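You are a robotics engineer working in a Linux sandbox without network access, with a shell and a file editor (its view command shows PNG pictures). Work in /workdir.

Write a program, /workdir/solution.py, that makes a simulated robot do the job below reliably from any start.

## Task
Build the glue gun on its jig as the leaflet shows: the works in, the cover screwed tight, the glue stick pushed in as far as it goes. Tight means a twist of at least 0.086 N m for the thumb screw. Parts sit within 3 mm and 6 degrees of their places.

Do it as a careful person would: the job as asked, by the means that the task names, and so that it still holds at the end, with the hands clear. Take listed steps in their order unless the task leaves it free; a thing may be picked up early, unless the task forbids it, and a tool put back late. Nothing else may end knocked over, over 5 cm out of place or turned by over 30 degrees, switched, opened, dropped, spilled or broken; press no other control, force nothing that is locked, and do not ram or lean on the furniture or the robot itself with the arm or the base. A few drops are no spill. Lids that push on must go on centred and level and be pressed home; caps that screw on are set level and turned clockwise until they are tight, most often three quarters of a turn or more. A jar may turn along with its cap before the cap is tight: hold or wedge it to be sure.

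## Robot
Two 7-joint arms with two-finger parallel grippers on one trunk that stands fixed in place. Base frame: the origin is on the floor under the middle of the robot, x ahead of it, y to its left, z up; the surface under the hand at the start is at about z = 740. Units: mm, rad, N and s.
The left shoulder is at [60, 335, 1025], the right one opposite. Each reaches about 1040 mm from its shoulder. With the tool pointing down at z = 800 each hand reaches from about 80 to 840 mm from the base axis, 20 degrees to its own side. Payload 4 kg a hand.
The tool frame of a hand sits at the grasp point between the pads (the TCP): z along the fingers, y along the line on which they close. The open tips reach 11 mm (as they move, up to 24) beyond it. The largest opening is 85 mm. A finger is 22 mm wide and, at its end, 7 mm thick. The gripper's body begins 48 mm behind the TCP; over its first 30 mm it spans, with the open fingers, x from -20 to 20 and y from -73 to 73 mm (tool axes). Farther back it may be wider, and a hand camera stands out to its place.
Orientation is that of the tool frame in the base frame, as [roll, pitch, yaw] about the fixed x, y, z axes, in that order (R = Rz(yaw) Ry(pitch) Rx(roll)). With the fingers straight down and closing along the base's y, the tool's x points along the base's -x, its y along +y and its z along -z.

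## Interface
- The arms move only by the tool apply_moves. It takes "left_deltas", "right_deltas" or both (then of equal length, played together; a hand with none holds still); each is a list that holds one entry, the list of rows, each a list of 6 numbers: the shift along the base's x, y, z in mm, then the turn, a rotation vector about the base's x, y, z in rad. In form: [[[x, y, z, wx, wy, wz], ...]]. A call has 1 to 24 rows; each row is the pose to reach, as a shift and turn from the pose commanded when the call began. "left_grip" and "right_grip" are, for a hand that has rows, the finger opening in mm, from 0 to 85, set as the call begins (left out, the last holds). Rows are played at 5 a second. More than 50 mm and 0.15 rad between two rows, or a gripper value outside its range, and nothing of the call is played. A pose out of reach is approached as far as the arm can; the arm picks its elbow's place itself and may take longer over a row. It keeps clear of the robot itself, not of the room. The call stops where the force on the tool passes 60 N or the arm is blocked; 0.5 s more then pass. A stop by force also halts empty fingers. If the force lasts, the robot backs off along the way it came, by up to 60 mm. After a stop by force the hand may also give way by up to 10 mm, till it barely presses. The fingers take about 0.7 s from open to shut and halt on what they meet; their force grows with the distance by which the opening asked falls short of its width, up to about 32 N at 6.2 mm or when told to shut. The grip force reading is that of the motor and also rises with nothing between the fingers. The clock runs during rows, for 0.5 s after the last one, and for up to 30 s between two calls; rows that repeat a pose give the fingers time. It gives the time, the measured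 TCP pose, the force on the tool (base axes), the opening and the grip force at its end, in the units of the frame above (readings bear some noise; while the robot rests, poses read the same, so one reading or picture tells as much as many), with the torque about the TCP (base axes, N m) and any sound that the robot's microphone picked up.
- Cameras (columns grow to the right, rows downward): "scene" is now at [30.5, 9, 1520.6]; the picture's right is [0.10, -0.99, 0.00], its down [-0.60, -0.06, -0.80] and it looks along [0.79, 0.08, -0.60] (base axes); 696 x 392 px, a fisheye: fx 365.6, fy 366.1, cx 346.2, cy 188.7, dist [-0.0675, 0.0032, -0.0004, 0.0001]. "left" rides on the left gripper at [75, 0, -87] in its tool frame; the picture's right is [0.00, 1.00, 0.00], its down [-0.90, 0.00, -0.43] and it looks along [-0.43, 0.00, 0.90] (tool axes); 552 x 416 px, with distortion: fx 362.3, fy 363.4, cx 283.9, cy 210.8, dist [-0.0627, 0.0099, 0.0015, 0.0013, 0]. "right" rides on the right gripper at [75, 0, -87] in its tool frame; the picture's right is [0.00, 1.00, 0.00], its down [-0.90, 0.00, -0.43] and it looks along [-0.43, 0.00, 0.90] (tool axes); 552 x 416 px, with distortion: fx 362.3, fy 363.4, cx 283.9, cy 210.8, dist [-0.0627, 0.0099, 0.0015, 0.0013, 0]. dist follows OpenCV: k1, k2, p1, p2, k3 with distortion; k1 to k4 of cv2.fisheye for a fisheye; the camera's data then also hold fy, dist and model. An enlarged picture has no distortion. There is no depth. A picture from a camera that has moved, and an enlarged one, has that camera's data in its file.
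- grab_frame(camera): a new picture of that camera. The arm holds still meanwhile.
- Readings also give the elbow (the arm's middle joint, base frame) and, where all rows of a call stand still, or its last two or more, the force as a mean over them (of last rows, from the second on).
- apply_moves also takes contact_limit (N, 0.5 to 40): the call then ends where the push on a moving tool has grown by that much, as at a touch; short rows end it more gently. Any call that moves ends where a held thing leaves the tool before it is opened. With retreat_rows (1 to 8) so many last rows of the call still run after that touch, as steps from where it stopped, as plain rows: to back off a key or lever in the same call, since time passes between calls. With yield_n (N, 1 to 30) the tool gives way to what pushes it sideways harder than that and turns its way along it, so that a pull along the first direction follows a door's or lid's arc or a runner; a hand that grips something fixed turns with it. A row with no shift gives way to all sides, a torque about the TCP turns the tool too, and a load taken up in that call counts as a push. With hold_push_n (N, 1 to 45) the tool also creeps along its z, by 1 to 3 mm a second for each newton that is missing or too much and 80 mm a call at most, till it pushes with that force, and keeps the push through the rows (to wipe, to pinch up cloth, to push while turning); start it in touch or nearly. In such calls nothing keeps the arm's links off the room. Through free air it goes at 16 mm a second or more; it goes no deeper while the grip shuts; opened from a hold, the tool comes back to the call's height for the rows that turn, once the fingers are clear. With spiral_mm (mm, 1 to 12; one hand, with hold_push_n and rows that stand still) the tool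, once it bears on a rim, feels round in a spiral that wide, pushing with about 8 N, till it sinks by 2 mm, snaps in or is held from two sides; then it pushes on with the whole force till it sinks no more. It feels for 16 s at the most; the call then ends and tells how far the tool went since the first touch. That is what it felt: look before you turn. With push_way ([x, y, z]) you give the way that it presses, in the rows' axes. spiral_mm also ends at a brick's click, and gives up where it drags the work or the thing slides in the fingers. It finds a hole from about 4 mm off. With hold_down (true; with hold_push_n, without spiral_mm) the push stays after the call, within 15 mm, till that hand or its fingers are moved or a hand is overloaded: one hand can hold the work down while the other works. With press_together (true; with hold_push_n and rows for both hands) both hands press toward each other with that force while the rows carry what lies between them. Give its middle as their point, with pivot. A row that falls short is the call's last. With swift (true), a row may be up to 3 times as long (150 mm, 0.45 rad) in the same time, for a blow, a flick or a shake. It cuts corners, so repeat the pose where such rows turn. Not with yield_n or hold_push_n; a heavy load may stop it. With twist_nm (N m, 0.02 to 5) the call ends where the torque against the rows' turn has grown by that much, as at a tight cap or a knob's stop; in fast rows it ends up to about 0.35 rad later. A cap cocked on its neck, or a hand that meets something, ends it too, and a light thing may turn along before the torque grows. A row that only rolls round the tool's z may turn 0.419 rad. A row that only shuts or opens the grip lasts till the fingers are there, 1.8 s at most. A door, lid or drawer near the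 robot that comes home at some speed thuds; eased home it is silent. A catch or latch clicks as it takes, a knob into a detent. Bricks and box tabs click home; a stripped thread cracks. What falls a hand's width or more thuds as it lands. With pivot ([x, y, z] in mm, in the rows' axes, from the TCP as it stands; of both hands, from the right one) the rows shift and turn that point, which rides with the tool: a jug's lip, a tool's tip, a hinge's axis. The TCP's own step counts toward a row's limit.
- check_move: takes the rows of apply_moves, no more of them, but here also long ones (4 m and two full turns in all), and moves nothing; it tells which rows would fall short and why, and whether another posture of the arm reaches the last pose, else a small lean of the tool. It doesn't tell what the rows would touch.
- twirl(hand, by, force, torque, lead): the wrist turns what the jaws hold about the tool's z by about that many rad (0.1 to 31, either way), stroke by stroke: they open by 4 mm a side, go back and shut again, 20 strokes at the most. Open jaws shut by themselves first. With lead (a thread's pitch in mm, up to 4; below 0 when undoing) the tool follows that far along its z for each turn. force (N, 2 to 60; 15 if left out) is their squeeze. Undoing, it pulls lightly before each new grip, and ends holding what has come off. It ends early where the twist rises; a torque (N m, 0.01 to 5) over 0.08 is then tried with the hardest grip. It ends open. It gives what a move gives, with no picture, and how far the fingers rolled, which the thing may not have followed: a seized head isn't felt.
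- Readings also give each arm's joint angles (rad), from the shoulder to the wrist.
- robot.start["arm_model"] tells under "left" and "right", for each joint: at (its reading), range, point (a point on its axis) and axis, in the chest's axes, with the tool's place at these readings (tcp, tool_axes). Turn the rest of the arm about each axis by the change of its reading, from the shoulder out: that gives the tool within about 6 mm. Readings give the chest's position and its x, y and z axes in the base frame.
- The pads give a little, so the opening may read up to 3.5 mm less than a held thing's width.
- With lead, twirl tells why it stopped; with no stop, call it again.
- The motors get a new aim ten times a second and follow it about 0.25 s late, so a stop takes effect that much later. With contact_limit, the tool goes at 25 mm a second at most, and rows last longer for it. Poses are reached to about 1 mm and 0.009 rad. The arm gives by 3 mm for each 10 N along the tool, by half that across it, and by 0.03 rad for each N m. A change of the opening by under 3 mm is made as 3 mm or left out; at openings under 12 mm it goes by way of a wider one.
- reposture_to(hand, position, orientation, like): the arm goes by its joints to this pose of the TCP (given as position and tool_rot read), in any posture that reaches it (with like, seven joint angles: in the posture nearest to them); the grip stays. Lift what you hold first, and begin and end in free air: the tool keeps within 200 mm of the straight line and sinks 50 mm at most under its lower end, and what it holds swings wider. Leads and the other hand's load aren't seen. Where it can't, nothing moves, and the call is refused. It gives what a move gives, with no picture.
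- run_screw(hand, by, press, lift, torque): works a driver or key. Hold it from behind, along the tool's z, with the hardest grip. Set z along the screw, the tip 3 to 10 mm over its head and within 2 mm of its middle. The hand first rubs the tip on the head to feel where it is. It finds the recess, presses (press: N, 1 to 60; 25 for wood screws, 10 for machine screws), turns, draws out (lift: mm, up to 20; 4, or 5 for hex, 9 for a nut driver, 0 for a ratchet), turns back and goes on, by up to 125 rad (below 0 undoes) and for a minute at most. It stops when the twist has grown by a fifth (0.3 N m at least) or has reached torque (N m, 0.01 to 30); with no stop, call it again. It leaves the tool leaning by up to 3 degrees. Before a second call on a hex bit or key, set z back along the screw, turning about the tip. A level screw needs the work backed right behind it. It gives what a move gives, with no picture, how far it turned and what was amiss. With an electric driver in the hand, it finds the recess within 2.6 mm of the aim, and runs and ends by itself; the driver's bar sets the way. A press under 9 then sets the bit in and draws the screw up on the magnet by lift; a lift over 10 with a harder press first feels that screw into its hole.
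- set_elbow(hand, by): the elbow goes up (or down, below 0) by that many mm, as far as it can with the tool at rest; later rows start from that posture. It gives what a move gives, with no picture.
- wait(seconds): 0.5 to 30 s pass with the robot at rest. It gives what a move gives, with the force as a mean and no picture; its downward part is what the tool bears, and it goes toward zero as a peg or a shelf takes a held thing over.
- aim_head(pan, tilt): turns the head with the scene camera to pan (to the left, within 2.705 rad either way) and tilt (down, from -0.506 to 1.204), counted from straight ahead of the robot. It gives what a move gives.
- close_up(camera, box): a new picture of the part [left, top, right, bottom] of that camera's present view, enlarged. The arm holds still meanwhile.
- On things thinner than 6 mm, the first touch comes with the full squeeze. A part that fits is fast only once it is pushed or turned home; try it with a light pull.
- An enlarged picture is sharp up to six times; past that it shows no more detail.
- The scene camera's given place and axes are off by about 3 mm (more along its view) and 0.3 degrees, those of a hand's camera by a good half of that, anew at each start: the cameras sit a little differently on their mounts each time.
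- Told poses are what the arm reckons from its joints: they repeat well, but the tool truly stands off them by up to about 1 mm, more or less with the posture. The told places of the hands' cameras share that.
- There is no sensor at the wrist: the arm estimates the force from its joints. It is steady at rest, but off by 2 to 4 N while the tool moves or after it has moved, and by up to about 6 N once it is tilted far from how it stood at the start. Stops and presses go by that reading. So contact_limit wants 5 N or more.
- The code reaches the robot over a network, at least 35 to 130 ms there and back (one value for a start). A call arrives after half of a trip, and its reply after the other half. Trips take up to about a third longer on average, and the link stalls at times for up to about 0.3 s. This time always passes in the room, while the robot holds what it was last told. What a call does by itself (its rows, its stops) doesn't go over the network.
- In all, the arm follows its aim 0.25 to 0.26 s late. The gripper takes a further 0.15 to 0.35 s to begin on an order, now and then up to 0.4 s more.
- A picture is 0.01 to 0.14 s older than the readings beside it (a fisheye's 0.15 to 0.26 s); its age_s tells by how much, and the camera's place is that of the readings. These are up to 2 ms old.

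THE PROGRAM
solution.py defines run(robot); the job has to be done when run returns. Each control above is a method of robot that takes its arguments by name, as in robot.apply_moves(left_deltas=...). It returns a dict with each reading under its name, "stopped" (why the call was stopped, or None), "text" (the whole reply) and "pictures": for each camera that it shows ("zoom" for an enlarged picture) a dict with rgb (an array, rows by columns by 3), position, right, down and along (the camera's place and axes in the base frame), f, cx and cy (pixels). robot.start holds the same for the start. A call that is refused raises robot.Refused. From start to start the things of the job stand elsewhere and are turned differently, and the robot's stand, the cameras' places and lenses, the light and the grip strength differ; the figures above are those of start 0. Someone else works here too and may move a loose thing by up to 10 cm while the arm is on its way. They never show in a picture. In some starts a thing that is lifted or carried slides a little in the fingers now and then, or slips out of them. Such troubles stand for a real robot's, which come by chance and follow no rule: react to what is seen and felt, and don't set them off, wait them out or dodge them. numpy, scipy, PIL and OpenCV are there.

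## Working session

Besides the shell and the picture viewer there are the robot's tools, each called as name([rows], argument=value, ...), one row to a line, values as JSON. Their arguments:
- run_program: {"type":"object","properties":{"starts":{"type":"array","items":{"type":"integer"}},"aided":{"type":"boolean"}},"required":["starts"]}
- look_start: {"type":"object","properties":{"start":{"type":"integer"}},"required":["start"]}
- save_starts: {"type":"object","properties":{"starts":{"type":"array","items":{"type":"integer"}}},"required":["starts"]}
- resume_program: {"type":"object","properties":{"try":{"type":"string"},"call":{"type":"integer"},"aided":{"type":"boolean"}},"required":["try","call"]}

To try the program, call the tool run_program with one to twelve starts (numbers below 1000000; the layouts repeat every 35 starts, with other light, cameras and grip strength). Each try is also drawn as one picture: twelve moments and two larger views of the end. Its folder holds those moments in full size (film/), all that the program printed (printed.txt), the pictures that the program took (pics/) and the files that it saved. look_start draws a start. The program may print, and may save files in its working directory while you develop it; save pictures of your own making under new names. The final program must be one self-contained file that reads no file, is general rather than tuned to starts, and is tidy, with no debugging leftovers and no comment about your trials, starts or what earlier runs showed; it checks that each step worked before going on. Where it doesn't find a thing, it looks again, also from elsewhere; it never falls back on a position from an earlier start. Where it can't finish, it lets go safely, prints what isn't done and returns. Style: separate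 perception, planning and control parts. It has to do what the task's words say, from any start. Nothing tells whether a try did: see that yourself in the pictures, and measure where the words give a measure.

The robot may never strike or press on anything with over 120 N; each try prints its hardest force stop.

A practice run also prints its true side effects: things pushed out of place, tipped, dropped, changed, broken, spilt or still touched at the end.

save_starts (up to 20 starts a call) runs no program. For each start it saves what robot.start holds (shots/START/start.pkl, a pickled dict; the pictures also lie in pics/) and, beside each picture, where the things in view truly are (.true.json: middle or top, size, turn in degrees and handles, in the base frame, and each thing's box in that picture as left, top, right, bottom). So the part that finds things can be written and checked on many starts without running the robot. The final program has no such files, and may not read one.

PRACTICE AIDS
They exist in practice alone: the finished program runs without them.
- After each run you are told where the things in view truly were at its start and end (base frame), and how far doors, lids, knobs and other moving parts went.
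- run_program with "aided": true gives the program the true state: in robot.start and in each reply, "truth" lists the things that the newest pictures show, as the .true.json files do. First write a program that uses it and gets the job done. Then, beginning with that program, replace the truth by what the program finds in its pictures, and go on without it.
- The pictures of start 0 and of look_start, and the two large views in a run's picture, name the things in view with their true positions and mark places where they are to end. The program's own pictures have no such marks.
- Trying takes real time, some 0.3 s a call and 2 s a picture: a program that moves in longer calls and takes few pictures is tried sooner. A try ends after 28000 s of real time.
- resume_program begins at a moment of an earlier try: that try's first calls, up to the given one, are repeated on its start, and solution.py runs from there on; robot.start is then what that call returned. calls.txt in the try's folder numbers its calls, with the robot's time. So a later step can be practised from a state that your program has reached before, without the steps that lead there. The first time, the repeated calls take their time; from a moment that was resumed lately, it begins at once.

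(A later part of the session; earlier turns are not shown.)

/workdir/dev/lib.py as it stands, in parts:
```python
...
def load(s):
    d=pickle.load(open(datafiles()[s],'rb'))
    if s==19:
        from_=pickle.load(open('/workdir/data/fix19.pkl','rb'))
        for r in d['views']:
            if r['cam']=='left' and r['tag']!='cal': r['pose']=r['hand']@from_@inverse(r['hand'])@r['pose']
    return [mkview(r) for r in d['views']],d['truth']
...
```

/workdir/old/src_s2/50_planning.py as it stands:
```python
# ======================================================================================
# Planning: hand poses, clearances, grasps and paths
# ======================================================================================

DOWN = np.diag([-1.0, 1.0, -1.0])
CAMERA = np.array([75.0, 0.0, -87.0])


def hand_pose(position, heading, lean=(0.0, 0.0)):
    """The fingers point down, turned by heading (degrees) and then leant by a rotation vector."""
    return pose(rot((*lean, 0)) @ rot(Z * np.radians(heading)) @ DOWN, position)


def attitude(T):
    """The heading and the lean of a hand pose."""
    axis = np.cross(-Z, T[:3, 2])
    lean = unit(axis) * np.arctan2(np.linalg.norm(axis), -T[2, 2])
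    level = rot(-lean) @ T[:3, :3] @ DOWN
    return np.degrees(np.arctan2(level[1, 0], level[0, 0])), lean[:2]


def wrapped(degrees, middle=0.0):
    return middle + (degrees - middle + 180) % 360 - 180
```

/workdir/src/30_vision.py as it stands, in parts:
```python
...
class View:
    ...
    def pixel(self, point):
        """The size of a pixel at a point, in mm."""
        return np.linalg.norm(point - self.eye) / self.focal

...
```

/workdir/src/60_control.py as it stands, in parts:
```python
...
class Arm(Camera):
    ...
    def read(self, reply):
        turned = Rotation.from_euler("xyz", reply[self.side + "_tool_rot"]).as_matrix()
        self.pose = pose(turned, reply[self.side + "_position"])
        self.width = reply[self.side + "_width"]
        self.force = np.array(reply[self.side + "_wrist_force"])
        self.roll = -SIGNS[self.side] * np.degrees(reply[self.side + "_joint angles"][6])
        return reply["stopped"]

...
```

```bash
cd /workdir && cat src/50_planning.py src/60_control.py
```

```text
# ======================================================================================
# Planning: postures, clearances, grasps, transfers and routes
# ======================================================================================

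DOWN = np.diag([-1.0, 1.0, -1.0])
CAMERA = np.array([75.0, 0.0, -87.0])
SIGNS = {"left": 1, "right": -1}
UPPER_ARM, FOREARM, WRIST, LONGEST = 420.8, 314.4, 309.5, 722.0
CRUISE = 812.0


def hand_pose(position, heading, lean=(0.0, 0.0)):
    """The fingers point down, turned by heading (degrees) and then leant by a rotation vector."""
    return pose(rot((*lean, 0)) @ rot(Z * np.radians(heading)) @ DOWN, position)


def attitude(T):
    """The heading and the lean of a hand pose."""
    lean = rot_vector(tipped(-Z, T[:3, 2])[:3, :3])
    level = rot(-lean) @ T[:3, :3] @ DOWN
    return np.degrees(np.arctan2(level[1, 0], level[0, 0])), lean[:2]


def arm_line(side, poses):
    """The vectors from the shoulder to the wrist."""
    return poses[..., :3, 3] - WRIST * poses[..., :3, 2] - (60, 330 * SIGNS[side], 1025)


def posture(side, poses):
    """The arm's stretch and the wrist's roll, bend and twist (degrees) at hand poses."""
    line = arm_line(side, poses)
    stretch, ahead = np.linalg.norm(line, axis=-1, keepdims=True), unit(line)
    up = unit(Z - ahead * ahead[..., 2:])
    swivel = np.radians(25)
    aside = np.cos(swivel) * up + np.sin(swivel) * SIGNS[side] * np.cross(up, ahead)
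    along = (UPPER_ARM ** 2 - FOREARM ** 2 + stretch ** 2) / (2 * stretch)
    forearm = unit(line - along * ahead - np.sqrt(np.maximum(UPPER_ARM ** 2 - along ** 2, 1)) * aside)
    x, y, z = np.einsum("...ij,...i->j...", poses[..., :3, :3], forearm)
    hinges = unit(np.cross(aside, ahead)) * unit(np.cross(forearm, poses[..., :3, 2]))
    angles = np.arctan2(y, x), np.arccos(z.clip(-1, 1)), np.arccos(hinges.sum(-1).clip(-1, 1))
    return stretch[..., 0], *np.degrees(angles)


def strain(side, poses):
    """What it costs the arm to hold the hand poses: infinite beyond its range."""
    stretch, roll, bend, twist = posture(side, poses)
    cost = 0.0
    for value, easy, limit in ((stretch, 690, LONGEST), (-stretch, -380, -280), (abs(roll), 135, 163),
                               (bend, 95, 108), (-bend, -40, -25), (twist, 85, 115)):
        share = np.maximum(value - easy, 0) / (limit - easy)
        cost = cost + np.where(share > 1, np.inf, 3 * share ** 2)
    return cost


def skin(boxes, spacing, length):
    """Points on the front of boxes and on the foremost length of their sides."""
    points = []
    for xs, ys, zs in boxes:
        zs = max(zs[0], zs[1] - length), zs[1]
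        ticks = [np.linspace(a, b, int(np.ceil((b - a) / spacing)) + 1) for a, b in (xs, ys, zs)]
        x, y, z = np.meshgrid(*ticks)
        outer = np.isin(x, xs) | (z == zs[1]) | (np.isin(y, ys) & (z == zs[0]))
        points.append(np.c_[x[outer], y[outer], z[outer]])
    return np.vstack(points)


@lru_cache(maxsize=None)
def hand_skin(width, opening):
    """Points on the finger tips, and on the rest of the hand."""
    boxes = finger_boxes(width, opening)
    return (np.vstack([skin(boxes[:2], 2.8, 14), skin(boxes[2:6], 4.0, 8)]),
            np.vstack([skin(boxes[6:], 14, 14), skin(BODY_BOXES[:3], 24, 48),
                       skin(BODY_BOXES[3:], 55, 110)]))


class Ground:
    """How high the things on the table reach, mapped for several safety margins."""

    MARGINS, CORNER, CELL, CELLS = (0.3, 1.5, 4.0, 8.0), np.array([200, -650]), 0.5, (1400, 2600)

    def __init__(self, things, leaflet):
        self.leaflet = leaflet
        bodies = [(apply(T, s.corners), s.radius) for shape, T in things for s in shape.solids]
        bodies.sort(key=lambda body: body[0][:, 2].max() + body[1])
        ring = circle((0, 0, 0), Z, 2, 12)[:, :2]
        self.maps = []
        for margin in self.MARGINS:
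            heights = np.full(self.CELLS[::-1], TABLE + margin, np.float32)
            for corners, radius in bodies:
                grown = (corners[:, None, :2] + ring * (radius + margin)).reshape(-1, 2)
                hull = cv2.convexHull(np.round((grown - self.CORNER) / self.CELL).astype(np.int32))
                cv2.fillConvexPoly(heights, hull, corners[:, 2].max() + radius + margin)
            self.maps.append(heights)

    def cells(self, points):
        x, y = (np.clip((points[..., i] - self.CORNER[i]) / self.CELL + 0.5, 0, self.CELLS[i] - 1)
                .astype(np.int32) for i in (0, 1))
        return y * self.CELLS[0] + x

    def leeway(self, points):
        """How far the last axis of points stays in front of the leaflet."""
        return ((points - self.leaflet[:3, 3]) @ self.leaflet[:3, 2]).min(-1)

    def cramp(self, poses, width, opening):
        """What it costs that the hand comes near things: infinite where it would touch them."""
        cost = np.zeros(len(poses))
        for outline, prices in zip(hand_skin(width, opening),
                                   ((np.inf, 3.0, 0.8, 0.2), (np.inf, np.inf, 6.0, 2.0))):
            for first in range(0, len(poses), 1000):
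                points = apply_all(poses[first:first + 1000], outline)
                cells, part = self.cells(points), cost[first:first + 1000]
                for heights, price in zip(self.maps, prices):
                    part[(points[..., 2] < heights.take(cells)).any(1)] += price
                leeway = self.leeway(points)
                part += np.where(leeway < 8, np.inf, np.interp(leeway, (8, 25), (4, 0)))
        return cost


Grasps = namedtuple("Grasps", "poses widths costs")


@lru_cache(maxsize=None)
def grasps_of(kind):
    """The hand poses, in a part's frame, that hold it; those on a small patch cost more."""
    poses, widths, costs = [], [], []
    ticks = np.array(list(itertools.product(np.linspace(-1, 1, 13), [0], np.linspace(-1, 1, 13))))
    for grip, angle in itertools.product(kind.grips, range(0, 360, 5)):
        frame = grip.frame @ turn(Y, angle)
        patch = apply(turn(Y, -angle), ticks * (grip.patch[0], 0, grip.patch[1]))
        body = apply(inverse(frame), kind.shape.points)
        wide = body[abs(body[:, 1]) > grip.width / 2 + 0.5]
        for bite, aside in itertools.product((3, 4.5, 6, 8, 11, 14), (0, 3.5, -3.5, 7, -7, 10, -10)):
            tip = patch[:, 2].min() + bite
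            held = patch[(patch[:, 2] <= tip) & (abs(patch[:, 0] - aside) <= 11)]
            if len(held) < 12 or tip - held[:, 2].min() < 2.5 or tip - body[:, 2].min() > 55:
                continue
            if ((wide[:, 2] < tip + 0.8) & (abs(wide[:, 0] - aside) < 11.8)).any():
                continue
            spread = np.linalg.norm(held.std(0))
            inset = min(tip - held[:, 2].mean(), 11 - abs(held[:, 0].mean() - aside))
            for flip in (0, 180):
                poses.append(frame @ shift(aside, 0, tip - tip_depth(grip.width)) @ turn(Z, flip))
                widths.append(grip.width)
                costs.append((3 / spread) ** 2 + (2.5 / inset) ** 2 + abs(aside) / 14)
    poses = np.array(poses)
    fingerprint = (kind.symmetries[:, None] @ poses * np.log(np.arange(2, 18)).reshape(4, 4))
    distinct = np.unique(fingerprint.sum((2, 3)).min(0).round(5), return_index=True)[1]
    return Grasps(poses[distinct], np.array(widths)[distinct], np.array(costs)[distinct])


def pick_opening(width):
    return max(width + 7, 14.0)


def release_opening(width):
    return max(width + 4, 12.5)


def holding_costs(kind, places, ground, final, shunned):
    """The cost, by arm, symmetry and grasp, of holding a part at all of the places."""
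    grasps = grasps_of(kind)
    total = np.zeros((len(SIGNS), len(kind.symmetries), len(grasps.poses)))
    for T in places:
        poses = (T @ kind.symmetries)[:, None] @ grasps.poses
        tilt = np.degrees(np.arccos(np.clip(-poses[..., 2, 2], -1, 1)))
        slant = np.degrees(np.arcsin(np.clip(abs(poses[..., 2, 1]), 0, 1)))
        total += np.where((tilt < 57) & (slant < 46),
                          (tilt / (22 if final else 40)) ** 2 + (slant / 18) ** 2, np.inf)
        for side, costs in zip(SIGNS, total):
            left = np.isfinite(costs)
            costs[left] += strain(side, shift(z=20) @ poses[left])
            for failed in shunned[side]:
                costs[(abs(poses - failed) < np.c_[np.full((4, 3), 0.3), [25] * 4]).all((2, 3))] += 12
        for width in np.unique(grasps.widths):
            left = np.isfinite(total).any(0) & (grasps.widths == width)
            opening = release_opening(width) if final else pick_opening(width)
            total[:, left] += ground.cramp(poses[left], width, opening)
    return total


# The part stands at start, the hand holds it by grasp (in its frame) and takes it to end.
Transfer = namedtuple("Transfer", "side width grasp start end final cost")


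def plan_transfer(kind, T, goal, stages, ground, busy_side, shunned):
    """The best first move towards a goal (a list of poses), by way of at most two stages."""
    grasps, detour = grasps_of(kind), 9.0
    take = holding_costs(kind, [T], ground, False, shunned)
    first = take.min(1) + grasps.costs + np.array([[1.0 * (side != busy_side)] for side in SIGNS])
    ends = [(goal[-1], holding_costs(kind, goal, ground, True, shunned), 0.0)]
    if (first + ends[0][1].min(1)).min() > 1.6 * detour and stages:
        tables = [holding_costs(kind, [S], ground, False, shunned).astype(np.float32) for S in stages]
        held = np.array([table.min(1) for table in tables])
        last = (held + grasps.costs + ends[0][1].min(1)).min((1, 2)) + detour
        between = np.array([(held + grasps.costs + row).min((1, 2)) for row in held]) + detour
        ends += zip(stages, tables, np.minimum(last, (between + last).min(1)))
    totals = np.array([first + table.min(1) + onward for _, table, onward in ends])
    if not np.isfinite(totals.min()):
        return None
    end, arm, g = np.unravel_index(totals.argmin(), totals.shape)
    place, table, _ = ends[end]
    return Transfer(list(SIGNS)[arm], grasps.widths[g], grasps.poses[g],
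                    T @ kind.symmetries[take[arm, :, g].argmin()],
                    place @ kind.symmetries[table[arm, :, g].argmin()], end == 0, totals.min())


def table_stages(kind, others):
    """Poses on a free spot of the table in which a part can be set down and gripped anew."""
    spots = np.array(list(itertools.product((340, 380, 420), range(-200, 201, 50), [0])), float)
    room = np.linalg.norm(spots[:, None, :2] - others[:, :2], axis=2).min(1)
    spot = spots[np.argmax(np.minimum(room, 140) - 0.2 * np.linalg.norm(spots - (400, 0, 0), axis=1))]
    return [kind.resting(shift(*spot) @ turn(Z, yaw) @ rest @ shift(*-kind.shape.centre), TABLE)
            for rest in kind.rests for yaw in range(0, 360, 45)]


def plan_view(side, start, point, distance, eyes, ground):
    """A hand pose near start that shows the point from another side than the earlier eyes do."""
    outward = np.cross(unit(arm_line(side, hand_pose(point, 0)) * (1, 1, 0)), Z)[:2]
    poses = []
    for heading, lean, angle in itertools.product(range(0, 360, 15), np.radians([-15, 0, 15, 30]),
                                                  np.radians([18, 28, 38])):
        T = hand_pose((0, 0, 0), heading, lean * outward)
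        sight = CAMERA + distance * np.array([-np.sin(angle), 0, np.cos(angle)])
        poses.append(moved(T, point - apply(T, sight)))
    poses = np.array(poses)
    rays = unit(poses[:, :3, :3] @ CAMERA + poses[:, :3, 3] - point)
    points = apply_all(poses, np.vstack(hand_skin(85, 85)))
    cost = strain(side, poses) + ((np.degrees(np.arccos(rays[:, 2])) - 30) / 12) ** 2
    cost += abs(posture(side, poses)[1] - posture(side, start)[1]) / 90 + 8 * (1 + poses[:, 2, 2])
    for eye in eyes:
        apart = np.degrees(np.arccos(np.clip(rays @ unit(eye - point), -1, 1)))
        cost += (np.maximum(42 - apart, 0) / 10) ** 2
    cost[(points[..., 2].min(1) < CRUISE - 10) | (ground.leeway(points) < 20)] = np.inf
    return poses[cost.argmin()], cost.min()


def line(start, goal, step):
    """Evenly spaced poses on the straight way to the goal."""
    way = difference(goal, start)
    count = int(np.ceil(max(np.linalg.norm(way[:3]) / step, np.linalg.norm(way[3:]) / 0.135, 0.1)))
    return [nudged(start, way * (i + 1) / count) for i in range(count)]


def swing(side, roll, start, goal):
    """Poses from start to goal, turning whichever way keeps the wrist's roll in its range."""
    ends = [np.r_[T[:3, 3], np.hstack(attitude(T))] for T in (start, goal)]
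    options = []
    for extra in (0, 360, -360):
        change = ends[1] - ends[0]
        change[3] = wrapped(change[3]) + extra
        angle = abs(np.radians(change[3])) + np.linalg.norm(change[4:])
        count = int(np.ceil(max(np.linalg.norm(change[:3]) / 42, angle / 0.13, 0.1)))
        states = ends[0] + change * np.linspace(0, 1, count + 1)[:, None]
        poses = np.array([hand_pose(s[:3], s[3], s[4:]) for s in states])
        rolls = np.unwrap(np.r_[roll, posture(side, poses)[1]], period=360)
        options.append((max(abs(rolls[-1]), 180) + 0.1 * abs(change[3]), poses))
    return min(options, key=lambda option: option[0])[1]


def plan_route(side, roll, start, goal, outline, ground):
    """Poses that lead up, across and down; outline has points of the hand and of its load."""
    def cleared(T):
        T = moved(T, Z * max(0, CRUISE - apply(T, outline)[:, 2].min()))
        T = moved(T, ground.leaflet[:3, 2] * (1, 1, 0) * max(0, 15 - ground.leeway(apply(T, outline))))
        reach = arm_line(side, T)
        return moved(T, -unit(reach * (1, 1, 0)) * max(0, np.linalg.norm(reach) - LONGEST))

    corners = [start, *map(cleared, swing(side, roll, cleared(start), cleared(goal))), goal]
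    return [T for A, B in zip(corners, corners[1:]) if max(gap(A, B)) > 1e-3
            for T in line(A, B, 48)] + [goal]
# ======================================================================================
# Control: the cameras and the arms
# ======================================================================================


class Camera:
    def __init__(self, robot, name):
        self.robot, self.name = robot, name
        self.lens = robot.start["pictures"][name]
        self.size = np.array(self.lens["rgb"].shape[1::-1])

    def pixel_of(self, point, T):
        """Where a point lies in the plain picture when the camera stands at T, and its scale."""
        lens, local = self.lens, apply(inverse(T), point)
        ray = local[:2] / max(local[2], 1.0)
        radius = np.linalg.norm(ray) + 1e-9
        if lens["model"] == "fisheye":
            angle = np.arctan(radius)
            ray *= angle / radius * np.polyval([*lens["dist"][::-1], 1], angle ** 2)
        else:
            ray *= np.polyval([*lens["dist"][1::-1], 1], min(radius, 1) ** 2)
        place = ray * (lens["f"], lens["fy"]) + (lens["cx"], lens["cy"])
        return place, lens["f"] / np.linalg.norm(local)

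    def close_up(self, centre, radius, T, aspect):
        place, scale = self.pixel_of(centre, T)
        half = np.minimum(max(34, radius * scale) * np.array([aspect, 1]), self.size / 2 - 1)
        place = np.clip(place, half, self.size - 1 - half)
        frame = [int(value) for value in np.r_[place - half, place + half].round()]
        return self.robot.close_up(camera=self.name, box=frame)["pictures"]["zoom"]


class Head(Camera):
    def __init__(self, robot):
        super().__init__(robot, "scene")
        robot.aim_head(pan=0.0, tilt=0.85)
        self.pose = camera_pose(robot.grab_frame(camera="scene")["pictures"]["scene"])
        self.correction = np.eye(4)

    def look(self, centre, radius):
        return View(self.close_up(centre, radius, self.pose, 1.0), self.correction, 1.5)


class Arm(Camera):
    """An arm with its gripper and camera. aim is the pose that the robot was last told."""

    def __init__(self, robot, side):
        super().__init__(robot, side)
        self.side = side
        self.read(robot.start)
        self.aim, self.samples = self.pose, 6
        self.mount = inverse(self.pose) @ camera_pose(self.lens)
        self.correction = np.eye(4)
        self.load = np.zeros((0, 3))

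    def read(self, reply):
        turned = Rotation.from_euler("xyz", reply[self.side + "_tool_rot"]).as_matrix()
        self.pose = pose(turned, reply[self.side + "_position"])
        self.width = reply[self.side + "_width"]
        self.force = np.array(reply[self.side + "_wrist_force"])
        self.roll = -SIGNS[self.side] * np.degrees(reply[self.side + "_joint angles"][6])
        return reply["stopped"]

    def play(self, rows, grip=None, **options):
        options[self.side + "_deltas"] = [np.asarray(rows, float).tolist()]
        if grip is not None:
            options[self.side + "_grip"] = float(min(grip, 85))
        return self.read(self.robot.apply_moves(**options))

    def follow(self, poses, grip=None, free=False, **options):
        """Pass through the poses; returns why the robot stopped short, if it did."""
        for first in range(0, len(poses), 22):
            part, before = poses[first:first + 22], self.aim
            stopped = self.play([difference(T, before) for T in part], grip, **options)
            self.aim = part[-1]
            distance, angle = gap(self.pose, self.aim)
            if stopped and "row's line" in stopped:
                passed = [T for A, B in zip([before, *part], part) for T in line(A, B, 0.1)]
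                self.aim = min(passed, key=lambda T: np.hypot(*gap(T, self.pose)))
                self.samples = min(self.samples, 4)
            elif stopped or max(distance, 2 * angle) > (4 if free else 10):
                self.aim, self.samples = self.pose, 1
            elif free and part[-1] is poses[-1]:
                self.samples = min(self.samples + 1, 12)
                self.aim = nudged(self.aim, difference(self.pose, self.aim) / self.samples)
            if stopped:
                return stopped
        return None

    def move(self, goal, step=20.0, **options):
        """Go straight to the goal."""
        return self.follow(line(self.aim, goal, step) + [goal], **options)

    def touch(self, goal, force, step=3.0):
        """Go straight towards the goal until something pushes back; returns whether it did."""
        return bool(self.follow(line(self.aim, goal, step), contact_limit=force))

    def travel(self, goal, ground, grip=None):
        """Go to the goal over everything on the table; returns whether the hand got there."""
        for _ in range(2):
            outline = np.vstack([*hand_skin(0, 85), self.load])
            route = plan_route(self.side, self.roll, self.aim, goal, outline, ground)
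            if self.follow(route, grip, free=True):
                return False
            distance, angle = gap(self.pose, goal)
            if distance < 4 and angle < 2:
                return True
        return False

    def jaws(self, width):
        self.play([np.zeros(6)], width)
        return self.width

    def look(self, centre, radius):
        picture = self.close_up(centre, radius, self.pose @ self.mount, self.size[0] / self.size[1])
        view = View(picture, self.pose @ self.correction @ inverse(self.pose), 0.2)
        view.blockers = [(finger_shape(round(self.width)), self.pose, 0.5)]
        return view

    def calibrate(self):
        """Find out from the finger tips how the camera really sits on the hand."""
        views, shapes = [], []
        for width in (44, 22):
            shapes.append(pad_shape(self.jaws(width)))
            view = self.look(apply(self.pose, 12 * Z), width / 2 + 8)
            view.pose, view.slack, view.blockers = inverse(self.pose) @ view.pose, view.slack / 20, []
            views.append(view)
        reaches = (4, 4, 3, 3, 2, 2, 1.5, 1, 1, 0.5, 0.5, 0.3, 0.3)
        self.correction = inverse(fit(shapes, np.eye(4), views, [3] * 3 + [0.002] * 3, reaches))
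```

```bash
cd /workdir && cat dev/lib.py dev/build.sh dev/x_common.py dev/y1.py dev/p1.py
```

```text
import glob,pickle,sys,time,os
for _f in sorted(glob.glob('/workdir/src/*.py')): exec(compile(open(_f).read(),_f,'exec'))
sys.path.insert(0,"/workdir/dev"); import vz
np.set_printoptions(precision=3,suppress=True,linewidth=160)
def toolpose(p): return pose(Rotation.from_euler('xyz',p['rpy']).as_matrix(),p['tcp'])
def drawv(view,items,scale=1,others=()):
    im=cv2.resize(view.rgb,None,fx=scale,fy=scale,interpolation=cv2.INTER_CUBIC)
    for shape,T in items:
        t=Trace(view,shape,T,others)
        for u,o in zip((view.project(t.points)+.5)*scale-.5,t.outline): cv2.circle(im,(int(u[0]*16),int(u[1]*16)),12,(255,0,255) if o else (0,255,255),-1,cv2.LINE_AA,4)
    return im
TN = {"sleeve": "red stick sleeve", "carriage": "white feed carriage", "guide": "black stick guide", "heater": "heater", "pilot light": "pilot light module", "switch": "power switch",
      "trigger": "glue gun trigger", "cell": "battery cell", "screw": "thumb screw", "stick": "long glue stick", "charging module": "charging module", "housing": "glue gun housing", "cover": "glue gun cover"}
def mkview(r):
    P=r['pose']; v=View(dict(right=P[:3,0],down=P[:3,1],along=P[:3,2],position=P[:3,3],f=r['focal'],cx=r['middle'][0],cy=r['middle'][1],rgb=cv2.imdecode(r['png'],1)),np.eye(4),1.5 if r['cam']=='scene' else .2)
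    if r['cam']!='scene' and r['tag']!='cal': v.blockers=[(finger_shape(round(r['width'])),r['hand'],.5)]
    v.tag,v.cam,v.centre=r['tag'],r['cam'],r.get('centre'); return v
def datafiles(): return {int(f.split('_start')[1].split('/')[0]):f for f in sorted(glob.glob('/workdir/runs/*/data.pkl'))}
def load(s):
    d=pickle.load(open(datafiles()[s],'rb'))
    if s==19:
        from_=pickle.load(open('/workdir/data/fix19.pkl','rb'))
        for r in d['views']:
            if r['cam']=='left' and r['tag']!='cal': r['pose']=r['hand']@from_@inverse(r['hand'])@r['pose']
    return [mkview(r) for r in d['views']],d['truth']
def d6(A, B): return difference(A, B) * [1, 1, 1, 57.3, 57.3, 57.3]
#!/bin/bash
# usage: build.sh [extra files appended]
cd /workdir; cat src/*.py "$@" > solution.py; python -m py_compile solution.py && wc -l solution.py
import pickle, time
np.set_printoptions(precision=2, suppress=True, linewidth=170)
TN = {"sleeve": "red stick sleeve", "carriage": "white feed carriage", "guide": "black stick guide", "heater": "heater", "pilot light": "pilot light module", "switch": "power switch",
      "trigger": "glue gun trigger", "cell": "battery cell", "screw": "thumb screw", "stick": "long glue stick", "charging module": "charging module", "housing": "glue gun housing", "cover": "glue gun cover"}
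PIC = []
def note(view, items, tag):
    im = view.rgb.copy()
    for shape, T in items:
        t = Trace(view, shape, T)
        for u, o in zip(view.project(t.points), t.outline): cv2.circle(im, (int(u[0] * 16), int(u[1] * 16)), 12, (255, 0, 255) if o else (0, 255, 255), -1, cv2.LINE_AA, 4)
    cv2.putText(im, tag, (5, 20), 0, .7, (255, 0, 0), 2)
    cv2.imwrite("n%03d.jpg" % len(PIC), im[..., ::-1]); PIC.append(tag)
def d6(A, B): return difference(A, B) * [1, 1, 1, 57.3, 57.3, 57.3]
def tail(r): return [l for l in r["text"].split("\n") if not l.startswith(("left", "right", "time", "chest", "head"))]
def run(robot):
    t0 = time.time(); REC = []; JOINTS = []
    def keep(view, tag, arm=None):
        REC.append(dict(tag=tag, pose=view.pose, focal=view.focal, middle=view.middle, png=cv2.imencode(".png", view.rgb)[1], cam=arm.side if arm else "scene", hand=arm.pose if arm else None, width=arm.width if arm else None)); return view
    class Spy:
        def __getattr__(self, n):
            f = getattr(robot, n)
            if not callable(f): return f
            def g(**k):
                r = f(**k); self.last = r
                for x in r.get("truth", ()):
                    if not any(y["name"] == x["name"] and y.get("centre") == x.get("centre") for y in truth): truth.append(x)
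                return r
            return g
    truth = list(robot.start["truth"]); spy = Spy()
    arms = {s: Arm(spy, s) for s in SIGNS}; far = shift(1000, 0, 740) @ turn(Y, -70); ground = Ground([], far)
    park = {s: hand_pose((380, 430 * g, 1040), 65 * g) for s, g in SIGNS.items()}
    for s, a in arms.items(): print(s, a.travel(park[s], ground), a.roll)
    head = Head(spy); keep(head.look(np.array([620, 0, 750.]), 560), "wide")
    h = [x for x in truth if x["name"] == TN["housing"]][0]; j = np.array([h["centre"][0] + 5, h["centre"][1] + 8, 752.])
    for y in (-375, -125, 125, 375): keep(head.look(j + (-40, y, 0), 160), "tile")
    for y in (-260, 0, 230): keep(head.look(j + (0, y, 0), 180), "board")
    keep(head.look(j + (220, 0, 60), 300), "leaflet")
    ground = Ground([], shift(j[0] + 160, 0, 740) @ turn(Y, -70))
    for s, a in arms.items():
        look = a.look; a.look = lambda c, r, a=a, look=look: keep(look(c, r), "cal", a); a.calibrate(); del a.look; print(s, "mount", d6(a.correction, np.eye(4)))
    items = [x for x in truth if x["name"] in TN.values() and "centre" in x]; items.sort(key=lambda x: -x["centre"][1]); side = "left"
    print("items", len(items), "t", round(spy.last.get("time", 0)), round(time.time() - t0))
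    for x in items:
        name = [k for k, v in TN.items() if v == x["name"]][0]; p = np.array(x["centre"], float); eyes = []
        big = name in ("housing", "cover", "stick"); radius = 115 if big else 50; distance = 230 if big else 180
        costs = {s: plan_view(s, a.aim, p, distance, [], ground)[1] + 2 * (s != side) for s, a in arms.items()}; best = min(costs, key=costs.get)
        if best != side: arms[side].travel(park[side], ground); side = best
        a = arms[side]
        for k in range(2):
            T, c = plan_view(side, a.aim, p, distance, eyes, ground); ok = np.isfinite(c) and a.travel(T, ground, 85)
            JOINTS.append((side, a.pose, spy.last.get(side + "_joint angles"), spy.last.get(side + "_elbow")))
            if not ok: print("short", name, side, c, d6(a.pose, T), np.array(posture(side, T)), np.degrees(JOINTS[-1][2]).round())
            t = spy.last.get("time"); eyes.append(keep(a.look(p, radius), name, a).eye); REC[-1]["centre"] = p
    arms[side].travel(park[side], ground)
    print("done", round(spy.last["time"]), round(time.time() - t0), "clock", time.strftime("%H:%M:%S", time.gmtime(t0)), time.strftime("%H:%M:%S", time.gmtime()))
    pickle.dump(dict(views=REC, truth=truth, joints=JOINTS), open("data.pkl", "wb"))
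exec(open('/workdir/dev/lib.py').read())
from multiprocessing import Pool
cv2.setNumThreads(1)
def one(s):
    V,T=load(s); out=[]
    near=[v for v in V if v.tag in KINDS]
    for a,b in zip(near[::2],near[1::2]):
        k=KINDS[a.tag]; t=time.time(); res=[]
        for leaning in (False,True):
            if leaning and (a.tag in('cover','stick') or max(r[1] for r in res)>.62): break
            for P in match(k,[a,b],a.centre,10,np.arange(738,764,1.),attitudes(k,leaning),4):
                F=fit(k.shape,P,[a,b],(3,3,3,.15,.15,.15),(5,4,3)*int(k.shape.reach>60)+(2,1.5,1,1,.6,.4,.3)); e=evidence(k.shape,F,[a,b]); res.append((e[1],e[0],leaning,F))
        res.sort(key=lambda r:-r[0]); best=res[0]; alt=[r for r in res if gap(k.nearest(r[3],best[3]),best[3])[1]>20]
        x=[x for x in T if x['name']==TN[a.tag] and np.allclose(x['centre'],a.centre)][0]
        if best[1]<.6 or (alt and alt[0][0]>.85*best[0]) or np.abs(apply(best[3],k.shape.centre)-a.centre).max()>1.6: print(s,a.tag,'sum %.0f share %.2f lean %d | alt %.0f %.2f'%(*best[:3],*(alt[0][:2] if alt else (0,0))),'tilt %.0f true %s'%(np.degrees(np.arccos(best[3][2,2])),x.get('tilt')),'bottom %.1f'%k.shape.bottom(best[3]),(apply(best[3],k.shape.centre)-a.centre).round(1),'%.1fs'%(time.time()-t),flush=True)
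        out.append((a.tag,a.centre,best[3]))
    return s,out
print({n:(len(attitudes(k,False)),len(attitudes(k,True))) for n,k in KINDS.items()})
with Pool(2) as p: R=dict(p.map(one,[int(a) for a in sys.argv[1:]] or list(datafiles()),1))
pickle.dump(R,open('/workdir/data/poses.pkl','wb'))
```

```bash
cd /workdir && cat dev/vz.py dev/p3.py && mkdir -p tmp && cat > dev/q1.py <<'E'
exec(open('/workdir/dev/lib.py').read())
V,T=load(int(sys.argv[1]))
ims=[v.rgb for v in V[:9]]
print([i.shape for i in ims],[round(v.pixel(np.array([650,0,750.])),2) for v in V[:9]])
rows=[np.hstack([cv2.resize(i,(640,640)) for i in ims[k:k+3]]) for k in (0,3)]
cv2.imwrite('/workdir/tmp/a.png',np.vstack(rows)[...,::-1])
E
python dev/q1.py 19
```

```text
import numpy as np, cv2, pickle
from scipy.spatial.transform import Rotation as Rot
def rv(v): return Rot.from_rotvec(v).as_matrix()
def lg(R): return Rot.from_matrix(R).as_rotvec()
def project(pic,P):
    q=(np.asarray(P,float)-pic['position'])@np.array([pic['right'],pic['down'],pic['along']]).T
    x,y=q[...,0]/q[...,2],q[...,1]/q[...,2]
    if pic.get('model')=='radial':
        k1,k2,p1,p2,k3=pic['dist']; r2=x*x+y*y; k=1+r2*(k1+r2*(k2+r2*k3))
        x,y=x*k+2*p1*x*y+p2*(r2+2*x*x),y*k+p1*(r2+2*y*y)+2*p2*x*y
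    elif pic.get('model')=='fisheye':
        r=np.hypot(x,y)+1e-12; t=np.arctan(r); k=pic['dist']; s=t*(1+k[0]*t**2+k[1]*t**4+k[2]*t**6+k[3]*t**8)/r; x,y=x*s,y*s
    return np.stack([pic['cx']+pic['f']*x,pic['cy']+pic.get('fy',pic['f'])*y],-1)
def rect(pic,O,ex,ey,w,h,res):
    """image col along ex, row along -ey; O = centre"""
    u,v=np.meshgrid((np.arange(w)-w/2)*res,(h/2-np.arange(h))*res)
    P=np.array(O,float)+u[...,None]*np.array(ex)+v[...,None]*np.array(ey)
    m=project(pic,P).astype(np.float32)
    return cv2.remap(pic['rgb'],m[...,0],m[...,1],cv2.INTER_CUBIC)
def save(p,im): cv2.imwrite(p,np.ascontiguousarray(im[...,::-1]))
def sheet(ims,cols,scale=1,labels=None):
    h=max(i.shape[0] for i in ims); w=max(i.shape[1] for i in ims); rows=-(-len(ims)//cols)
    out=np.zeros((rows*h,cols*w,3),np.uint8)
    for k,i in enumerate(ims):
        out[k//cols*h:k//cols*h+i.shape[0],k%cols*w:k%cols*w+i.shape[1]]=i
        cv2.putText(out,str(labels[k] if labels else k),(k%cols*w+4,k//cols*h+22),0,0.7,(255,0,255),2)
    return cv2.resize(out,None,fx=scale,fy=scale,interpolation=cv2.INTER_AREA) if scale!=1 else out
def grid(im,cx,cy,res,step=10,col=(0,0,255)):
    im=im.copy(); h,w=im.shape[:2]; ov=im.copy()
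    for x in np.arange(np.ceil((cx-w/2*res)/step)*step,cx+w/2*res,step):
        u=int(round((x-cx)/res+w/2)); cv2.line(ov,(u,0),(u,h),col,1); cv2.putText(im,f'{x:.0f}',(u+2,12),0,0.45,(255,0,255),1); cv2.putText(ov,f'{x:.0f}',(u+2,12),0,0.45,(255,0,255),1)
    for y in np.arange(np.ceil((cy-h/2*res)/step)*step,cy+h/2*res,step):
        v=int(round(h/2-(y-cy)/res)); cv2.line(ov,(0,v),(w,v),col,1); cv2.putText(im,f'{y:.0f}',(2,v-2),0,0.45,(255,0,255),1); cv2.putText(ov,f'{y:.0f}',(2,v-2),0,0.45,(255,0,255),1)
    return cv2.addWeighted(im,0.7,ov,0.3,0)
def mosaic(pics,O,ex,ey,w,h,res):
    acc=np.zeros((h,w,3),np.uint8); best=np.full((h,w),1e9)
    u,v=np.meshgrid((np.arange(w)-w/2)*res,(h/2-np.arange(h))*res)
    P=np.array(O,float)+u[...,None]*np.array(ex)+v[...,None]*np.array(ey)
    for p in pics:
        m=project(p,P).astype(np.float32); im=cv2.remap(p['rgb'],m[...,0],m[...,1],cv2.INTER_CUBIC)
        H,W=p['rgb'].shape[:2]; d=np.maximum(abs(m[...,0]/W-.5),abs(m[...,1]/H-.5)); d=np.where(d<0.495,d+(p['f']<500),1e10)
        k=d<best; acc[k]=im[k]; best[k]=d[k]
    return acc
exec(open('/workdir/dev/lib.py').read())
R=pickle.load(open('/workdir/data/poses.pkl','rb')); D={}; refs={}
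rng=np.random.default_rng(0)
def add(k,v): D.setdefault(k,[]).append(v)
for s in datafiles():
    V,T=load(s); ref={}
    for cam in SIGNS: v=[v for v in V if v.cam==cam and v.tag=='cal'][1]; ref[cam]=np.median(v.light[20:200,230:320].reshape(-1,3),0)
    j=np.array([x for x in T if 'housing' in x['name']][0]['centre'])+(5,8,-13)
    g=np.array([(x,y,-12) for x in range(-300,-200,10) for y in range(-300,300,10)])+j; ref['scene']=np.median(V[0].sample(V[0].light,g[None])[0],0)
    print(s,{k:(v**(1/2.2)*255).round().astype(int).tolist() for k,v in ref.items()})
    near=[v for v in V if v.tag in KINDS]
    for (name,c,P),a,b in zip(R[s],near[::2],near[1::2]):
        k=KINDS[name]
        if evidence(k.shape,P,[a,b])[0]<.53: continue
        for v in (a,b):
            t=Trace(v,k.shape,P); cols=np.array([x.colour for x in k.shape.solids])[t.owner]
            for d in (1.2,2.5):
                px=v.sample(v.light,(t.points-t.side*d)[None])[0]/ref[v.cam]
                for col in set(cols): m=(cols==col)&t.outline; add((col,name),px[m])
            px=v.sample(v.light,(t.points+t.side*1.5)[None])[0]/ref[v.cam]; add(('out',''),px[t.outline])
    for v in V:
        if v.tag=='housing': 
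            add(('slate',''),v.sample(v.light,(j+np.c_[rng.uniform(-100,0,200),rng.uniform(0,100,200),np.zeros(200)])[None])[0]/ref[v.cam])
    v=V[6]; add(('slate','s'),v.sample(v.light,(j+np.c_[rng.uniform(-100,0,200),rng.uniform(0,100,200),np.zeros(200)])[None])[0]/ref['scene'])
    v=V[7]; add(('wood','s'),v.sample(v.light,(j+np.c_[rng.uniform(-80,80,200),rng.uniform(180,280,200),np.zeros(200)])[None])[0]/ref['scene'])
D={k:np.vstack(v) for k,v in D.items()}; pickle.dump(D,open('/workdir/data/colours.pkl','wb'))
ims=[]
teal=np.array([.20,.36,.27])
for k,p in sorted(D.items()):
    q=np.log(p*teal+.004); a=q[:,0]-q[:,1]; b=(q[:,0]+q[:,1])/2-q[:,2]; l=q.mean(1)
    print(k,len(p),*[np.percentile(x,(5,25,50,75,95)).round(2) for x in (a,b,l)])
    im=np.full((260,260,3),255,np.uint8); im[:,110]=200; im[170]=200
    for i in rng.choice(len(p),3000): cv2.circle(im,(int(110+a[i]*40),int(170-b[i]*40)),1,[int(c) for c in np.clip((p[i]*teal)**(1/2.2)*255,0,230)],-1)
    ims.append(im)
vz.save('/tmp/a.png',vz.sheet(ims,7,1,[' '.join(k)[:18] for k in sorted(D)]))
[(696, 696, 3), (696, 696, 3), (696, 696, 3), (696, 696, 3), (696, 696, 3), (696, 696, 3), (696, 696, 3), (696, 696, 3), (696, 696, 3)] [np.float64(2.29), np.float64(0.57), np.float64(0.5), np.float64(0.48), np.float64(0.5), np.float64(0.58), np.float64(0.53), np.float64(0.53), np.float64(0.87)]
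```

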